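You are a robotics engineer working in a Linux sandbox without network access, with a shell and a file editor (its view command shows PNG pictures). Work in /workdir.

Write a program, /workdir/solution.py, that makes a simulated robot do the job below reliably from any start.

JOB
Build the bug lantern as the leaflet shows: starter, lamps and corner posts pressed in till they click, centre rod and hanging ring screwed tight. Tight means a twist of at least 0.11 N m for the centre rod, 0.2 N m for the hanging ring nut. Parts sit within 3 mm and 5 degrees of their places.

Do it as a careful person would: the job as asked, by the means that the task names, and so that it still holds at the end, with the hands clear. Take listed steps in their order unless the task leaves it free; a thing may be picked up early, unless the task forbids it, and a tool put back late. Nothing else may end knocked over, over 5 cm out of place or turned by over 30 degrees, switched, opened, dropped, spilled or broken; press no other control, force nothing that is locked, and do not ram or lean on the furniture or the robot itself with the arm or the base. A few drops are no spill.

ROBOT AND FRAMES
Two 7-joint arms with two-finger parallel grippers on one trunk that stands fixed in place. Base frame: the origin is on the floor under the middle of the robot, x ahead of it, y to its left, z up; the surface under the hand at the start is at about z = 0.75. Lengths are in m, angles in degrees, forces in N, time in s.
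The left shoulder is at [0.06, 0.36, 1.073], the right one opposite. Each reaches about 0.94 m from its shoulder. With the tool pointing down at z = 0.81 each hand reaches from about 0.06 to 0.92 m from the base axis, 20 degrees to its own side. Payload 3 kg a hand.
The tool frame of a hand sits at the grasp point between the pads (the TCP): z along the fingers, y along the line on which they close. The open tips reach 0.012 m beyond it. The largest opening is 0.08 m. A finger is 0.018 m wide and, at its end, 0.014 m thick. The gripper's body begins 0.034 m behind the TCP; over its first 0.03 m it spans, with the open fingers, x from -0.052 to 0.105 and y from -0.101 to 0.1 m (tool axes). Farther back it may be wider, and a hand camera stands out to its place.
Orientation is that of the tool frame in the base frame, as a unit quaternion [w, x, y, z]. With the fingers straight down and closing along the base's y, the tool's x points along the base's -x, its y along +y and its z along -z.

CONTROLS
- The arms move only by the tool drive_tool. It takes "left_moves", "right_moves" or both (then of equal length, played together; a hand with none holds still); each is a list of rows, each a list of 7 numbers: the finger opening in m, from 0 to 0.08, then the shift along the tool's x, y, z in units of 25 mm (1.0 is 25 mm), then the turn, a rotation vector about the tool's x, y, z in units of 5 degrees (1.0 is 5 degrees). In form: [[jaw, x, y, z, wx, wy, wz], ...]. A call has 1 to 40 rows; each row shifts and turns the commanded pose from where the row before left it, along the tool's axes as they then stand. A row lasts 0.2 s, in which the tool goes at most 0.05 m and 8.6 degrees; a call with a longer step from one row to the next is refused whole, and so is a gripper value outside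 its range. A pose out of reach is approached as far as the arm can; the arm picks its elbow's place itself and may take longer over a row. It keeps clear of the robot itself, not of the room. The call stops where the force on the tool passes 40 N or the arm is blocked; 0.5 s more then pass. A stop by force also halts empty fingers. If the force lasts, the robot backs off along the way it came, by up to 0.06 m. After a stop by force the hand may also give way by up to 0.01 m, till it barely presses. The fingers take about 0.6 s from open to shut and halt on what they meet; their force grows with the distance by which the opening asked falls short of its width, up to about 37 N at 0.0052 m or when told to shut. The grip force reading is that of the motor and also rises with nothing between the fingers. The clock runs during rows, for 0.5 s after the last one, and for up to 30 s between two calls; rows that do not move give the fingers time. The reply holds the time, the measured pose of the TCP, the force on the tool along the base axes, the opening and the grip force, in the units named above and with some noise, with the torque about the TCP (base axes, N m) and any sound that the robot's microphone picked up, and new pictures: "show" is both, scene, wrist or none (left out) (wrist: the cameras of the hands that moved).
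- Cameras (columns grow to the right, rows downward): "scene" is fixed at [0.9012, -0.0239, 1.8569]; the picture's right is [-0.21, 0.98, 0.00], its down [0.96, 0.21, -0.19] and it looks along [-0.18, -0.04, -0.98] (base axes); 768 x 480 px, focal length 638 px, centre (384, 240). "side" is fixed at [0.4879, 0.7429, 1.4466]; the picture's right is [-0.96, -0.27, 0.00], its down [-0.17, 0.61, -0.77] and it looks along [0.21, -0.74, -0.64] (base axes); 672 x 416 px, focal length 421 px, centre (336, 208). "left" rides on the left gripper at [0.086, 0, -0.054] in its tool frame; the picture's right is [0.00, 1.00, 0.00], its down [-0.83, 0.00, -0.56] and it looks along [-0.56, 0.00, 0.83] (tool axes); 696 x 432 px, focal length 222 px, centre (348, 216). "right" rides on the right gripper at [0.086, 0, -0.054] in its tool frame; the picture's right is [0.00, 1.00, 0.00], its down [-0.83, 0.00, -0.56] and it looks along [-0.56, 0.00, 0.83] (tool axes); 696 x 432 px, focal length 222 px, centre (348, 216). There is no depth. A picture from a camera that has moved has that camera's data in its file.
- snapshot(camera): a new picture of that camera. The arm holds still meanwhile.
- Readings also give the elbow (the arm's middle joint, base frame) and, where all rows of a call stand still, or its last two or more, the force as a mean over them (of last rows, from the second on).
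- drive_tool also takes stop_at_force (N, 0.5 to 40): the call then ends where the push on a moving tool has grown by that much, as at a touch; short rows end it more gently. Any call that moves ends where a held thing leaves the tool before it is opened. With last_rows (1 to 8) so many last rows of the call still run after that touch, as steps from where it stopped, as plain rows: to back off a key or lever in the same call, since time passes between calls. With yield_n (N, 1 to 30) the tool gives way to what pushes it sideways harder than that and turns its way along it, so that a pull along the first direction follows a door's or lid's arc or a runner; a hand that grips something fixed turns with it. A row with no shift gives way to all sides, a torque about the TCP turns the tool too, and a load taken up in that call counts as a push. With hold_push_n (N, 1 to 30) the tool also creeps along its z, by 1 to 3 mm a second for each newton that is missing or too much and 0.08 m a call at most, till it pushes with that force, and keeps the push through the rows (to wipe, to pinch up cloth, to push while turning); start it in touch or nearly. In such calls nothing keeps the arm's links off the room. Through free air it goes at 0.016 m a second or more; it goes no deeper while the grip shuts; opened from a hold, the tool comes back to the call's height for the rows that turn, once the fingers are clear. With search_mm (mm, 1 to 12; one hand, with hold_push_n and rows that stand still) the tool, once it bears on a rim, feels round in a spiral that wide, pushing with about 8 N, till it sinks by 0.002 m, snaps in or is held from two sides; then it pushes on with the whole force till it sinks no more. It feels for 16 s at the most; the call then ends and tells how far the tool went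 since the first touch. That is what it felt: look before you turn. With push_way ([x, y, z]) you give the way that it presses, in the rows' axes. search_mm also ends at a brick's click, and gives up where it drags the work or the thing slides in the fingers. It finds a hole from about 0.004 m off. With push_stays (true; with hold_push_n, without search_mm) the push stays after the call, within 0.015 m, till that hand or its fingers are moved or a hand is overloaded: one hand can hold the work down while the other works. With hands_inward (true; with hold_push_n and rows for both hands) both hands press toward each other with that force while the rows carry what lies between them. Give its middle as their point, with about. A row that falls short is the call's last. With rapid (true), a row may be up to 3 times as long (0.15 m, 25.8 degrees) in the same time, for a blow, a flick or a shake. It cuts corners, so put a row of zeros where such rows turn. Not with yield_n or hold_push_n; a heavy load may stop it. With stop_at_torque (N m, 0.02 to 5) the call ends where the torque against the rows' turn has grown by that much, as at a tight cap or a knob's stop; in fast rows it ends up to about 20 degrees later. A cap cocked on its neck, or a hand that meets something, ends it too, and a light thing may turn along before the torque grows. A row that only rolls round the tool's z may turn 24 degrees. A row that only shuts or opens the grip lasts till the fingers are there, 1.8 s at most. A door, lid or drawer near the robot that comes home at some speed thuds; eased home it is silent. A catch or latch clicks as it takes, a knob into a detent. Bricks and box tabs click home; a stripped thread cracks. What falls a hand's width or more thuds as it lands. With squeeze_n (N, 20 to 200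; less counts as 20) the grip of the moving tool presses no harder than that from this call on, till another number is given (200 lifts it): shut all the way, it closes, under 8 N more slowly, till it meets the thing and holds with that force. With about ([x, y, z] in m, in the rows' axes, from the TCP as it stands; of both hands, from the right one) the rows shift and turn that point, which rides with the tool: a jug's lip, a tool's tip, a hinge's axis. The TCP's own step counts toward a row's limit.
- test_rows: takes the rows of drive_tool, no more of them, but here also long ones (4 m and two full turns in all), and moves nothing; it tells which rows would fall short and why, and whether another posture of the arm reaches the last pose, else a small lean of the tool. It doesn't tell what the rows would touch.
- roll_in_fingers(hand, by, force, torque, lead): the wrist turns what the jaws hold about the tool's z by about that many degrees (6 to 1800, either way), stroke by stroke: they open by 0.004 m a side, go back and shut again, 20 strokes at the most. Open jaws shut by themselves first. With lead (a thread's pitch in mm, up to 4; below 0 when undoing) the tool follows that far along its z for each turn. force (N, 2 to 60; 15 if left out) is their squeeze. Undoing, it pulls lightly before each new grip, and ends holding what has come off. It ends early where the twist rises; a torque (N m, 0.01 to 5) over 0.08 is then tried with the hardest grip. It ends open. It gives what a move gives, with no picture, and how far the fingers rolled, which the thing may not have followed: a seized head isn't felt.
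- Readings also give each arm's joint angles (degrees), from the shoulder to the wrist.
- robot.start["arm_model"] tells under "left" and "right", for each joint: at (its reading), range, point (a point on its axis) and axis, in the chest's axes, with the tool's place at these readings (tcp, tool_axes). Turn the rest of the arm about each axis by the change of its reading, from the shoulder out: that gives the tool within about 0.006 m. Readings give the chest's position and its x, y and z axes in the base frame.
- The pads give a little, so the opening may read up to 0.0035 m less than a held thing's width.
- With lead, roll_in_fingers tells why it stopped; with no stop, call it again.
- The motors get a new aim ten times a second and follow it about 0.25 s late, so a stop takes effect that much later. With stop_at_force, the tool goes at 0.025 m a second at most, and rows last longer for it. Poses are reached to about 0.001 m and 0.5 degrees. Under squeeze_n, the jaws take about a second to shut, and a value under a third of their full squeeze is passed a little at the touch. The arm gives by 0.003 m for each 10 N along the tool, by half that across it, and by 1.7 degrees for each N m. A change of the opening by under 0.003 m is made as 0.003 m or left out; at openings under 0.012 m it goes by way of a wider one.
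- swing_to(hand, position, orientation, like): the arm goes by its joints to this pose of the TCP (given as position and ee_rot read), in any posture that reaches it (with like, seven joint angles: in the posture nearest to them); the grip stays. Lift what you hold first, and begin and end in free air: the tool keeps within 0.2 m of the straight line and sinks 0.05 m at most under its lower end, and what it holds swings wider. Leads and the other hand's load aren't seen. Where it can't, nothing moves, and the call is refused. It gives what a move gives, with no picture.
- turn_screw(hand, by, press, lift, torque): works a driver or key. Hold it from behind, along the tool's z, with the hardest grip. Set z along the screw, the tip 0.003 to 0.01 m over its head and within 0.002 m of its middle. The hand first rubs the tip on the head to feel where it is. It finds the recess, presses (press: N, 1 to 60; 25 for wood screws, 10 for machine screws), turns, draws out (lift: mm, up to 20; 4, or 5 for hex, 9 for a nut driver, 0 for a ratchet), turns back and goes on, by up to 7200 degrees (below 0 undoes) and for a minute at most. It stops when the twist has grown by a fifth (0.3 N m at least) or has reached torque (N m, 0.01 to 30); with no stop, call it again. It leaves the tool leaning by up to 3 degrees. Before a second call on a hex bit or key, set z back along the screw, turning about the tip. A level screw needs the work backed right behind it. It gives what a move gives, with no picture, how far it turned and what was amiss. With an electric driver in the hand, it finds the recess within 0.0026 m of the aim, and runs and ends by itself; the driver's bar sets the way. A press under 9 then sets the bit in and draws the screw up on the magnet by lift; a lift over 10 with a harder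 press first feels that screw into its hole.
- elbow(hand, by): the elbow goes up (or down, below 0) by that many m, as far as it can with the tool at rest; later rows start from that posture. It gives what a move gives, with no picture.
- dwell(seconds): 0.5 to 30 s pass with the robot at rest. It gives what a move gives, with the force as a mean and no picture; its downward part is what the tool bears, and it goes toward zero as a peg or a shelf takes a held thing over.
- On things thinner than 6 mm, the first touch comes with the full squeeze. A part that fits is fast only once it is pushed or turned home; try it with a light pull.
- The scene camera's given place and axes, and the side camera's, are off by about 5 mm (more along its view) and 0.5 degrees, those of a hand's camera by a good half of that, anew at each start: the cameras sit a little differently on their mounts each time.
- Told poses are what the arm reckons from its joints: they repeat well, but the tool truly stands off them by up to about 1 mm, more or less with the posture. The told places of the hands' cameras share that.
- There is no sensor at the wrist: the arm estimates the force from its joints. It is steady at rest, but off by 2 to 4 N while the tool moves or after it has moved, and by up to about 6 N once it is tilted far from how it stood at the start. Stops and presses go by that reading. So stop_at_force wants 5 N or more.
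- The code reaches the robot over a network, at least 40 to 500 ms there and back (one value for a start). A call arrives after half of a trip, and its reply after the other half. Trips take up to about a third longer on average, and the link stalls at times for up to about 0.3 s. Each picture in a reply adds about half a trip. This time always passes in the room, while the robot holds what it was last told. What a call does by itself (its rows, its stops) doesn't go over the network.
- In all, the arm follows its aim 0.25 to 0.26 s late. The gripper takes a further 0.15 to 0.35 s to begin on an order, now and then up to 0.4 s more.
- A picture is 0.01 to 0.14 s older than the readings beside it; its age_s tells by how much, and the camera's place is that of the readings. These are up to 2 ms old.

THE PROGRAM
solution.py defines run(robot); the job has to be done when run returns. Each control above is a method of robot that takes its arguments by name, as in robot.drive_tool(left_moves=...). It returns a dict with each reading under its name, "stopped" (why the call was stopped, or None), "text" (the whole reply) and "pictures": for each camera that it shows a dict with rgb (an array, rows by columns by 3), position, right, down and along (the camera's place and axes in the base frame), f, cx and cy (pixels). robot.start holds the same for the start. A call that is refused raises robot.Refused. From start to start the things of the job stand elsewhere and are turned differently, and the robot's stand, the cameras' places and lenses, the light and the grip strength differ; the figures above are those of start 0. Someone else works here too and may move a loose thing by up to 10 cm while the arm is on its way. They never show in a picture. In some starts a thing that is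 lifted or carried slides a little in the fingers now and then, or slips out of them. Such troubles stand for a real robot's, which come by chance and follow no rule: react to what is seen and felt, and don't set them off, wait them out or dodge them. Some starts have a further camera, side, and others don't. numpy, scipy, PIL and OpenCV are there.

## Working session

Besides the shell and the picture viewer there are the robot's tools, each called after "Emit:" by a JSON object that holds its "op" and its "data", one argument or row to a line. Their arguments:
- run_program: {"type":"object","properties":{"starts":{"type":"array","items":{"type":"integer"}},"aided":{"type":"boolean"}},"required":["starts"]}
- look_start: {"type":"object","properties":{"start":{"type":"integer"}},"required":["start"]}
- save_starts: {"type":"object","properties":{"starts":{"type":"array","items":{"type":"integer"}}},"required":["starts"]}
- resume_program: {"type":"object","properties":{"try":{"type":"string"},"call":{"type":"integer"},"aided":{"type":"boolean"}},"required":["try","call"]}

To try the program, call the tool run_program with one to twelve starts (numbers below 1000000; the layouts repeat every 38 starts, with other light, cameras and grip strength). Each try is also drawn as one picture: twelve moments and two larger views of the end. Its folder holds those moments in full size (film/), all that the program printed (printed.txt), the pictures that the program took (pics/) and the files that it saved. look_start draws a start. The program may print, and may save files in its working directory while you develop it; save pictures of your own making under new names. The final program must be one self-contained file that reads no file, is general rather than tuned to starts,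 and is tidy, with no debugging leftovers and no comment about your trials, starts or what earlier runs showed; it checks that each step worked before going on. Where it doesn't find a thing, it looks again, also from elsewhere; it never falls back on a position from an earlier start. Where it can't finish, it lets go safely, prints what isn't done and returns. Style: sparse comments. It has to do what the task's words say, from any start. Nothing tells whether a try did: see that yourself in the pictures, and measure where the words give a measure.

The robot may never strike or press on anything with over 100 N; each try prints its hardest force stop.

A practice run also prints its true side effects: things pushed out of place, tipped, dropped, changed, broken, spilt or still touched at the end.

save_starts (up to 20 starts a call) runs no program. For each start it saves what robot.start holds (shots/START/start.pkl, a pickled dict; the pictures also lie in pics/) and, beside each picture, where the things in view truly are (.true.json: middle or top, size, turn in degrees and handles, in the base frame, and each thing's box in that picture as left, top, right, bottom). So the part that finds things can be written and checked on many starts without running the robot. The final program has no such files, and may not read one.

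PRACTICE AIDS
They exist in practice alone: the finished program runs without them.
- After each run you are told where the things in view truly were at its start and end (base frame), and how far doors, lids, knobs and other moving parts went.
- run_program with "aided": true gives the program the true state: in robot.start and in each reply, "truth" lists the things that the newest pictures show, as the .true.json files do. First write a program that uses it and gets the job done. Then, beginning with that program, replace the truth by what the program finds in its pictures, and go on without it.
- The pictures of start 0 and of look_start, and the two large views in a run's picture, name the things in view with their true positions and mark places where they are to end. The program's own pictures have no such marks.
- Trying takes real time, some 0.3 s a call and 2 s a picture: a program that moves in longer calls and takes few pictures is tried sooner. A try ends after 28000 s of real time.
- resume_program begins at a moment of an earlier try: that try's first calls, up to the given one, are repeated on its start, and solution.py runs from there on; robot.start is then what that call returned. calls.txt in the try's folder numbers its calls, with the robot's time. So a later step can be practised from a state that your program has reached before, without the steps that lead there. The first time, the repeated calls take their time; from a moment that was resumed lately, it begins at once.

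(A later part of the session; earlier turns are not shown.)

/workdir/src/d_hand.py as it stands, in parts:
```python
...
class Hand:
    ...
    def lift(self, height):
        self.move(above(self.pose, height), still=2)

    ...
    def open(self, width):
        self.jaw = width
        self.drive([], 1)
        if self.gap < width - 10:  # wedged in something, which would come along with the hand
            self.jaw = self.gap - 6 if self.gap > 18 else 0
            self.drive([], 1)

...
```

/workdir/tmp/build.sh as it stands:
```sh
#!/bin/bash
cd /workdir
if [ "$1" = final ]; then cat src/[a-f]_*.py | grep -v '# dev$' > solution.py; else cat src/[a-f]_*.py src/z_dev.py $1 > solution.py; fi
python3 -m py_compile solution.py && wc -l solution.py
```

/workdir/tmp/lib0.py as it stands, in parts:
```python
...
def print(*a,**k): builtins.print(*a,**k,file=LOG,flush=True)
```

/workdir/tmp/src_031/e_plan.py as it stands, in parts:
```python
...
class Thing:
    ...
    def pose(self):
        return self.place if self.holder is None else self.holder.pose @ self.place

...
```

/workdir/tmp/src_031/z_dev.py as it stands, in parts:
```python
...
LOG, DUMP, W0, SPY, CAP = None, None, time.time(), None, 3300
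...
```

```bash
cd /workdir; for s in 1052 1058; do f=$(ls -d runs/03*_start$s | tail -1)/log.txt; echo $f; awk '/PICK base/{p=1} p' $f | cut -c1-260 | head -42; tail -2 $f; done
```

```text
runs/034_start1052/log.txt
   64    29   29 PICK base left spot(28,46.5,w67) at [28.   0.  46.5] along [  -0.   -0. -100.] x [100.  -0.  -0.] skew 0 drag None cost 1.2 lean 0 [28. 53. -0. 78. -0. 48. 26.]
  104    61   29     #15 l drive 25  [704.7  11.1 851.7] q [23 48  7 79 -6 53 29] F [-0.6, -1.7, -1.8] T [0.29, -0.02, 0.19] gap 79.9/0  {'left_mean force': [-0.66, -1.55, -1.55]}
  105    61   29   view 6 left
  105    61   29   refit base 1.04 [731.7  11.1 749.9] z[  0   0 100] yaw 177.2 
  106    61   29     #17 test every row is in reach
  107    63   29     #18 l drive 1  [704.7  11.2 851.7] q [23 48  7 79 -6 53 29] F [-0.7, -1.6, -1.8] T [0.27, -0.04, 0.18] gap 79.9/0  {'left_mean force': [-0.63, -1.64, -1.75]}
  109    64   29     #19 l drive 1  [703.4  12.7 841.7] q [23 49  7 80 -6 52 29] F [0.8, -2.5, -1.4] T [0.28, 0.16, -0.05] gap 79.9/0  
  112    67   29     #20 l drive 2 {'stop_at_force': 8} [703.4  12.5 796. ] q [23 53  7 79 -6 48 29] F [-0.9, -0.1, 0.5] T [-0.08, -0.08, 0.08] gap 79.9/0  
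  116    69   29     #21 l drive 1  [703.4  12.5 796.1] q [23 53  6 79 -6 48 29] F [-3.7, 1.3, 1.6] T [0.45, 0.13, 0.25] gap 67.7/43  {'left_mean force': [-2.97, 1.1, 0.7]}
  120    70   29     #22 l drive 3  [703.6  12.4 796.2] q [23 53  7 79 -6 49 29] F [-3.1, -0.3, -8.2] T [-0.22, -0.03, 0.05] gap 67.7/43  {'left_mean force': [-1.72, -0.55, -8.28]}
  130    73   29     #23 l drive 11  [623.   -0.7 800.7] q [27 42  6 99 -7 39 37] F [0.9, -0.8, -15.2] T [0.17, 0.45, 0.26] gap 67.7/43  {'left_mean force': [1.21, -1.29, -14.4]}
  134    74   29     #24 l drive 1 {'stop_at_force': 6} [623.1  -0.7 796.4] q [27 43  6 99 -7 38 37] F [-2.2, -1.0, -12.1] T [-0.02, 0.23, 0.08] gap 67.7/43 stopped in row 1 (left hand): the force on the tool changed by as much as was asked; the commanded pose
  137    76   29     #25 l drive 1  [623.3  -0.8 796.7] q [27 43  6 98 -7 39 37] F [-0.7, -2.1, -0.2] T [0.12, -0.06, -0.02] gap 72.8/0  {'left_mean force': [-1.05, -1.24, -2.88]}
  139    77   29     #26 l drive 4  [623.2  -0.5 856.2] q [27 36  7 99 -6 45 36] F [-0.3, -1.5, -2.1] T [0.27, 0.18, 0.15] gap 72.8/0  {'left_mean force': [-0.28, -1.56, -2.14]}
  140    77   29   view 7 left
  140    77   29   refit base 1.07 [651.5  -1.1 749.8] z[  0   0 100] yaw 179.9 
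  143    80   29     #28 l drive 6  [651.5  -1.6 940. ] q [26 33  7 91 -5 56 34] F [-0.4, -0.3, -1.7] T [0.01, 0.06, 0.17] gap 79.6/0  {'left_mean force': [-0.75, -0.51, -1.72]}
  144    80   29   view 8 left
  151    85   29     #30 l drive 20  [652.9  -0.5 869.6] q [ 14  41  20  92 -17  50 -49] F [0.4, 0.2, -0.6] T [0.05, 0.16, 0.01] gap 79.6/0  {'left_mean force': [0.29, 0.13, -1.03]}
  153    85   29   view 9 left
  159    90   29     #32 l drive 20  [651.9  -1.8 939.7] q [   2   39   37   90  -26   60 -134] F [-1.2, -1.5, -1.8] T [0.23, -0.13, 0.05] gap 79.6/0  {'left_mean force': [-1.02, -1.47, -1.99]}
  160    90   29   view 10 left
  173   100   29     #34 l drive 40  [637.9   7.6 890.2] q [28 37  4 90 -4 59 32] F [-2.2, 0.0, -0.3] T [0.08, -0.06, 0.02] gap 79.6/0  
  181   105   29     #35 l drive 24  [653.1  -1.1 870.2] q [ 40  39 -10  92   9  49 116] F [0.4, -2.2, -1.6] T [0.16, 0.15, 0.28] gap 79.6/0  {'left_mean force': [0.01, -1.95, -1.53]}
  182   105   29   view 11 left
  182   105   29   refit base 1.20 [652.4  -1.3 749.8] z[  0   0 100] yaw 179.9 
  183   105   30 mount left [-0.93, -1.49, 0.58, -0.2, 0.06, -0.12]
  183   105   30 mount right [1.67, 2.27, 9.21, -0.05, 0.06, -0.45]
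  191   112   30     #37 l drive 22  [ 499.5  499.3 1040.8] q [  6 -14 -23 138  -7  55 -13] F [0.3, 0.1, -0.9] T [0.04, 0.13, 0.13] gap 79.6/0  
  197   117   30     #38 r drive 22  [651.4  -0.9 940.2] q [23 33 10 91 -7 56 35] F [0.7, 0.0, 0.8] T [0.02, 0.18, 0.07] gap 79.9/0  {'right_mean force': [0.62, -0.18, 0.51]}
  198   117   30   view 12 right
  205   122   30     #40 r drive 20  [651.9   0.8 870.4] q [ 39  39 -10  92   8  49 117] F [0.2, -0.4, 0.9] T [-0.01, 0.09, -0.01] gap 79.9/0  {'right_mean force': [0.15, -0.2, 0.62]}
  207   122   30   view 13 right
  217   131   30     #42 r drive 40  [650.2  -3.2 930.2] q [ 15  35  19  91 -13  57 -45] F [-0.6, -0.4, -0.8] T [0.1, 0.0, -0.02] gap 79.9/0  
  225   137   30     #43 r drive 24  [652.1  -0.2 940.5] q [   3   38   36   90  -25   59 -135] F [-0.3, -1.5, 0.9] T [0.15, 0.05, 0.03] gap 79.9/0  {'right_mean force': [-0.24, -1.26, 0.87]}
  226   137   30   view 14 right
  232   142   30     #45 r drive 20  [651.   -0.3 870.3] q [ 16  40  19  93 -16  50 -50] F [-0.1, 0.0, 0.5] T [0.08, 0.16, 0.0] gap 79.9/0  {'right_mean force': [0.01, 0.08, 0.51]}
  233   142   30   view 15 right
  234   142   30   refit base 1.10 [652.3  -2.7 749.1] z[  0   0 100] yaw 179.9 
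  234   142   31 mount left [-0.93, -1.49, 0.58, -0.2, 0.06, -0.12]
  234   142   31 mount right [1.69, 2.25, 9.36, -0.08, 0.05, -0.44]
  241   148   31     #47 r drive 21  [ 498.2 -498.8 1039.7] q [-14 -13  -4 138  -1  55 -17] F [0.5, 0.3, 0.3] T [0.11, 0.13, -0.05] gap 79.9/0  
  245   151   31     #49 r drive 3  [ 500.5 -499.6 1039.9] q [-14 -12  -4 137  -1  55 -17] F [0.1, -0.7, 0.4] T [0.09, 0.07, -0.06] gap 79.9/0  
  245   151   31 FINISHED ['centre rod', 'starter', 'lamp', 'lamp', 'wire grid', 'wire grid', 'corner post', 'corner post', 'corner post', 'corner post', 'guard panel', 'guard panel', 'guard panel', 'guard panel', 'roof', 'hanging ring']
runs/034_start1058/log.txt
  224   121   63 PICK base right spot(-28,46.5,w67) at [-28.    0.   46.5] along [   0.   -0. -100.] x [100.   0.  -0.] skew 0 drag None cost 1.2 lean 0 [ 34.  64.   0.  59.   0.  58. -49.]
  252   143   63     #43 r drive 27  [705.2  71.8 852.4] q [ 26  59  12  60 -12  62 -44] F [-0.7, 0.1, 2.0] T [0.01, -0.13, -0.09] gap 80.0/0  {'right_mean force': [-0.89, -0.5, 1.31]}
  253   143   63   view 18 right
  253   143   63   refit base 0.91 [703.2  42.6 749.3] z[  0   0 100] yaw -97.4 
  254   143   63     #45 test every row is in reach
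  256   144   63     #46 r drive 1  [705.2  71.8 852.6] q [ 26  59  12  60 -12  62 -44] F [-0.7, 0.1, 2.0] T [0.01, -0.13, -0.09] gap 80.0/0  {'right_mean force': [-0.67, 0.11, 2.01]}
  257   145   63     #47 r drive 1  [706.6  70.5 841.2] q [ 26  60  12  60 -12  61 -44] F [-0.5, -1.1, 2.0] T [0.02, -0.08, 0.01] gap 80.0/0  
  260   148   63     #48 r drive 2 {'stop_at_force': 8} [706.8  70.3 795.2] q [ 27  65  12  58 -12  58 -44] F [-2.3, -1.3, 2.0] T [0.1, -0.24, -0.12] gap 80.0/0  
  264   150   63     #49 r drive 1  [706.3  70.6 794.7] q [ 27  65  12  58 -12  58 -44] F [-9.7, -2.5, 11.1] T [0.2, 0.31, 0.27] gap 67.7/29  {'right_mean force': [-4.08, -1.14, 2.57]}
  266   151   63     #50 r drive 3  [706.7  69.7 795.3] q [ 27  65  12  58 -12  58 -44] F [-3.4, -2.2, -5.2] T [0.06, -0.36, -0.33] gap 67.8/30  {'right_mean force': [-2.6, -0.83, -3.97]}
  272   153   63     #51 r drive 8  [653.1  74.  802.1] q [ 26  54  14  78 -14  50 -47] F [0.1, -2.5, -11.7] T [0.51, 0.06, -0.09] gap 67.8/30  {'right_mean force': [-0.01, -1.93, -11.92]}
  275   154   63     #52 r drive 1 {'stop_at_force': 6} [652.6  73.7 801.2] q [ 26  54  13  77 -14  50 -47] F [-1.0, -2.8, -12.2] T [0.54, -0.02, -0.09] gap 67.8/30 stopped in row 1 (right hand): the force on the tool changed by as much as was asked; the comma
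  277   156   63     #53 r drive 1  [653.1  73.8 801.7] q [ 26  54  14  78 -14  50 -47] F [-1.7, -1.8, -0.5] T [0.13, -0.12, -0.07] gap 72.8/0  {'right_mean force': [-1.76, -2.34, -3.22]}
  279   157   63     #54 r drive 4  [652.   73.8 861.4] q [ 25  48  15  79 -13  55 -48] F [0.3, -1.9, 0.7] T [0.19, 0.08, 0.01] gap 72.8/0  {'right_mean force': [-0.06, -2.0, 0.79]}
  279   157   63   view 19 right
  279   157   63   refit base 0.98 [654.1  48.5 749.1] z[  0   0 100] yaw -90.1 
  286   163   63     #56 r drive 23  [ 497.1 -476.8 1040.3] q [ -7 -14  -8 139  -2  55 -13] F [-1.2, -2.2, 2.9] T [0.14, -0.19, -0.13] gap 72.8/0  
  293   168   63     #57 l drive 21  [654.4  47.9 940.3] q [20 29  9 98 -5 54 31] F [0.0, 0.3, -0.7] T [0.13, 0.16, 0.07] gap 80.0/0  {'left_mean force': [0.14, 0.28, -0.88]}
  294   168   63   view 20 left
  298   173   63     #59 l drive 20  [654.5  49.1 869.4] q [  9  38  21  98 -17  48 -52] F [-0.7, -0.7, 0.2] T [0.06, 0.07, 0.06] gap 80.0/0  {'left_mean force': [-0.49, -0.65, 0.04]}
  299   173   63   view 21 left
  303   178   63     #61 l drive 20  [654.3  49.7 939.9] q [  -5   35   38   97  -25   57 -138] F [-0.4, -0.5, -1.6] T [0.1, 0.0, 0.05] gap 80.0/0  {'left_mean force': [-0.62, -0.65, -1.49]}
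  303   178   63   view 22 left
  316   186   63     #63 l drive 40  [643.5  53.2 902.8] q [22 33  6 97 -4 56 29] F [0.4, 0.2, -1.3] T [0.12, 0.07, 0.1] gap 80.0/0  
  321   192   63     #64 l drive 24  [654.9  48.9 869.7] q [ 35  36  -8  98   7  47 114] F [0.2, -0.5, 0.4] T [0.2, 0.11, 0.09] gap 80.0/0  {'left_mean force': [0.2, -0.23, 0.28]}
  321   192   63   view 23 left
  322   192   63   refit base 1.05 [652.8  49.2 749.5] z[  0   0 100] yaw -90.0 
  322   192   64 mount left [2.96, 2.43, -4.47, 0.19, 0.09, -0.0]
  322   192   64 mount right [-2.0, 0.08, -0.0, -0.01, 0.2, 0.16]
  327   198   64     #66 l drive 21  [ 499.8  522.9 1039.3] q [  3 -12 -23 136  -6  55 -16] F [0.4, 0.4, 0.4] T [0.07, 0.06, 0.04] gap 80.0/0  
  334   203   64     #67 r drive 23  [651.4  49.5 938. ] q [26 39 11 82 -8 60 39] F [-0.8, -2.9, 0.5] T [0.27, -0.15, -0.02] gap 79.8/0  {'right_mean force': [-0.6, -2.46, -0.28]}
  334   203   64   view 24 right
  341   208   64     #69 r drive 20  [651.   49.2 870.9] q [ 46  44 -14  84  12  53 118] F [-3.0, -2.3, 1.3] T [0.17, -0.35, -0.02] gap 79.8/0  {'right_mean force': [-2.81, -2.38, 1.14]}
  342   208   64   view 25 right
  352   217   64     #71 r drive 40  [648.7  42.4 922.3] q [ 22  40  16  83 -11  61 -44] F [-1.0, -0.5, 2.1] T [-0.04, -0.21, -0.04] gap 79.8/0  
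  358   223   64     #72 r drive 24  [650.9  48.9 940.1] q [  10   42   32   82  -24   62 -133] F [-1.3, -0.9, -0.4] T [0.03, -0.06, 0.0] gap 79.8/0  {'right_mean force': [-1.26, -0.9, -0.3]}
  360   223   64   view 26 right
  366   228   64     #74 r drive 20  [652.   48.8 871.1] q [ 22  44  16  84 -14  53 -48] F [-1.0, -1.0, 2.1] T [0.06, -0.08, -0.07] gap 79.8/0  {'right_mean force': [-0.77, -0.98, 1.73]}
  367   228   64   view 27 right
  367   228   64   refit base 0.98 [654.2  48.5 748.8] z[  0   0 100] yaw -90.1 
  367   228   65 mount left [2.96, 2.43, -4.47, 0.19, 0.09, -0.0]
  367   228   65 mount right [-1.9, 0.27, 0.22, -0.03, 0.16, 0.21]
  378   236   65     #78 r drive 3  [ 499.8 -476.7 1039.9] q [ -8 -14  -6 138  -2  55 -13] F [-1.5, -1.7, 1.0] T [0.13, -0.2, 0.02] gap 79.8/0  
  378   236   65 FINISHED ['centre rod', 'starter', 'lamp', 'lamp', 'wire grid', 'wire grid', 'corner post', 'corner post', 'corner post', 'corner post', 'guard panel', 'guard panel', 'guard panel', 'guard panel', 'roof', 'hanging ring']
```

```bash
cd /workdir; cat > tmp/probe.py <<'E'


def run(robot):
    global SPY
    for name in ('left', 'right'):
        hand = Hand(robot, name)
        if hand.pose[2, 3] < 850:
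            print('begin', hand.pose[:3, 3], hand.gap, hand.stopped)
            hand.jaw = 0 if hand.gap < 10 else 73
            if hand.gap < 10:
                hand.lift(25)
                print('lifted', hand.pose[:3, 3], hand.gap, hand.force)
            hand.open(73)
            print('opened', hand.pose[:3, 3], hand.gap, hand.jaw, hand.force, hand.stopped)
            hand.lift(60)
            print('end', hand.pose[:3, 3], hand.gap, hand.force)
E
tmp/build.sh tmp/probe.py; grep -n -A12 "^def finger_bodies" src/*.py
```

```text
2502 solution.py
src/b_shapes.py:33:def finger_bodies(tool, gap):
src/b_shapes.py-34-    return [(FINGERS[0], tool @ shift(0, gap / 2, 0)), (FINGERS[1], tool @ shift(0, -gap / 2, 0))]
src/b_shapes.py-35-
src/b_shapes.py-36-
src/b_shapes.py-37-FLOOR = 30.0
src/b_shapes.py-38-QUARTERS = [turn(Z, a) for a in (0, 90, 180, 270)]
src/b_shapes.py-39-HALVES = QUARTERS[::2]
src/b_shapes.py-40-ROUND = [turn(Z, a) for a in range(0, 360, 30)]
src/b_shapes.py-41-
src/b_shapes.py-42-
src/b_shapes.py-43-def base_solids():
src/b_shapes.py-44-    slab = [rounded(78.5, 78.5, 1, 0), rounded(81.5, 81.5, 4, 3), rounded(81.5, 81.5, 4, 28.5),
src/b_shapes.py-45-            rounded(80, 80, 2.5, FLOOR)]
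```

Emit:
{"op": "resume_program", "data": {
  "try": "031_start1052",
  "call": 23
}}

```text
start 1052: the program ran to its end; ended at 82 s after 3 calls; force stops 0; side effects: none; picture: runs/035_start1052/film.png
truly, at the start (base frame, m): bug lantern base middle [0.732, 0.011, 0.773], turned 177.0 degrees; guard panel middle [0.668, 0.408, 0.806], turned 0.0 degrees; guard panel middle [0.668, 0.358, 0.806], turned 0.0 degrees; guard panel middle [0.668, 0.308, 0.806], turned 0.0 degrees; guard panel middle [0.668, 0.258, 0.806], turned 0.0 degrees; wire grid middle [0.668, 0.204, 0.804], turned 0.0 degrees; wire grid middle [0.668, 0.154, 0.804], turned 0.0 degrees; lantern roof middle [0.678, -0.213, 0.772], turned 1.0 degrees; corner post middle [0.795, 0.16, 0.814], turned 0.0 degrees; corner post middle [0.795, 0.24, 0.814], turned 0.0 degrees; corner post middle [0.795, 0.32, 0.814], turned 0.0 degrees; corner post middle [0.795, 0.4, 0.814], turned 0.0 degrees; violet lamp middle [0.916, -0.439, 0.758], turned -80.0 degrees; violet lamp middle [0.795, -0.39, 0.806], turned 1.0 degrees; lamp starter middle [0.616, -0.407, 0.771], turned 1.0 degrees; centre rod middle [0.799, -0.325, 0.834], turned 1.0 degrees
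truly, at the end (base frame, m): bug lantern base middle [0.667, -0.001, 0.773], turned -180.0 degrees; guard panel middle [0.668, 0.408, 0.806], turned 0.0 degrees; guard panel middle [0.668, 0.358, 0.806], turned 0.0 degrees; guard panel middle [0.668, 0.308, 0.806], turned 0.0 degrees; guard panel middle [0.668, 0.258, 0.806], turned 0.0 degrees; wire grid middle [0.668, 0.204, 0.804], turned 0.0 degrees; wire grid middle [0.668, 0.154, 0.804], turned 0.0 degrees; lantern roof middle [0.678, -0.213, 0.772], turned 1.0 degrees; corner post middle [0.795, 0.16, 0.814], turned 0.0 degrees; corner post middle [0.795, 0.24, 0.814], turned 0.0 degrees; corner post middle [0.795, 0.32, 0.814], turned 0.0 degrees; corner post middle [0.795, 0.4, 0.814], turned 0.0 degrees; violet lamp middle [0.916, -0.439, 0.758], turned -80.0 degrees; violet lamp middle [0.795, -0.39, 0.806], turned 1.0 degrees; lamp starter middle [0.616, -0.407, 0.771], turned 1.0 degrees; centre rod middle [0.799, -0.325, 0.834], turned 1.0 degrees
begin [625.4  -0.8 808.6] 0.0 stopped in row 11 (left hand): the held thing left the tool; the commanded pose is now the measured one
lifted [626.   -1.  833.6] 0.0 [-2.8  0.3 -3.7]
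opened [625.9  -1.  833.4] 73.1 73 [-2.7  0.2 -3.7] 
end [625.6  -1.1 893.5] 73.1 [-0.2 -0.5 -2.2]
```

Emit:
{"op": "resume_program", "data": {
  "try": "031_start1058",
  "call": 52
}}

```text
start 1058: the program ran to its end; ended at 166 s after 3 calls; force stops 0; side effects: none; picture: runs/036_start1058/film.png
truly, at the start (base frame, m): bug lantern base middle [0.702, 0.044, 0.773], turned -97.0 degrees; guard panel middle [0.668, 0.458, 0.806], turned 0.0 degrees; guard panel middle [0.668, 0.408, 0.806], turned 0.0 degrees; guard panel middle [0.668, 0.358, 0.806], turned 0.0 degrees; guard panel middle [0.668, 0.308, 0.806], turned 0.0 degrees; wire grid middle [0.668, 0.254, 0.804], turned 0.0 degrees; wire grid middle [0.668, 0.204, 0.804], turned 0.0 degrees; lantern roof middle [0.675, -0.171, 0.772], turned 2.0 degrees; corner post middle [0.795, 0.21, 0.814], turned 0.0 degrees; corner post middle [0.795, 0.29, 0.814], turned 0.0 degrees; corner post middle [0.795, 0.37, 0.814], turned 0.0 degrees; corner post middle [0.795, 0.45, 0.814], turned 0.0 degrees; violet lamp middle [0.912, -0.301, 0.758], turned 81.0 degrees; violet lamp middle [0.766, -0.344, 0.806], turned -37.0 degrees; lamp starter middle [0.617, -0.367, 0.771], turned 2.0 degrees; centre rod middle [0.799, -0.28, 0.834], turned 2.0 degrees
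truly, at the end (base frame, m): bug lantern base middle [0.702, 0.048, 0.773], turned -89.0 degrees; guard panel middle [0.668, 0.458, 0.806], turned 0.0 degrees; guard panel middle [0.668, 0.408, 0.806], turned 0.0 degrees; guard panel middle [0.668, 0.358, 0.806], turned 0.0 degrees; guard panel middle [0.668, 0.308, 0.806], turned 0.0 degrees; wire grid middle [0.668, 0.254, 0.804], turned 0.0 degrees; wire grid middle [0.668, 0.204, 0.804], turned 0.0 degrees; lantern roof middle [0.675, -0.171, 0.772], turned 2.0 degrees; corner post middle [0.795, 0.21, 0.814], turned 0.0 degrees; corner post middle [0.795, 0.29, 0.814], turned 0.0 degrees; corner post middle [0.795, 0.37, 0.814], turned 0.0 degrees; corner post middle [0.795, 0.45, 0.814], turned 0.0 degrees; violet lamp middle [0.912, -0.301, 0.758], turned 81.0 degrees; violet lamp middle [0.766, -0.344, 0.806], turned -37.0 degrees; lamp starter middle [0.617, -0.367, 0.771], turned 2.0 degrees; centre rod middle [0.799, -0.28, 0.834], turned 2.0 degrees
begin [683.2  72.7 804.4] 57.0 
opened [683.5  72.9 805.1] 51.8 51.0 [-0.1 -1.9  3.3] 
end [685.8  73.  867.3] 51.8 [-0.3 -1.6  2.4]
```

```bash
cd /workdir; tmp/build.sh final; python3 tmp/lint.py | grep -v "undefined top"; diff solution.py tmp/final_031.py; cp solution.py tmp/final_037.py; rm -rf tmp/src_037; cp -r src tmp/src_037; grep -n -E "note\(|log_|open\('|pickle|# dev" solution.py
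```

```text
2315 solution.py
unused top ['run']
attrs stored never read set()
120 2315
1084,1086d1083
<         if self.gap < width - 10:  # wedged in something, which would come along with the hand
<             self.jaw = self.gap - 6 if self.gap > 18 else 0
<             self.drive([], 1)
2215,2217d2211
<             pose = self.grounded(self.base, self.base.pose, 12)
<             if hand.gap < 40:  # it has slipped out, and jaws that open down here wedge in it
<                 hand.lift(25)
2219c2213
<             self.base.put(pose)
---
>             self.base.put(self.grounded(self.base, self.base.pose))
```

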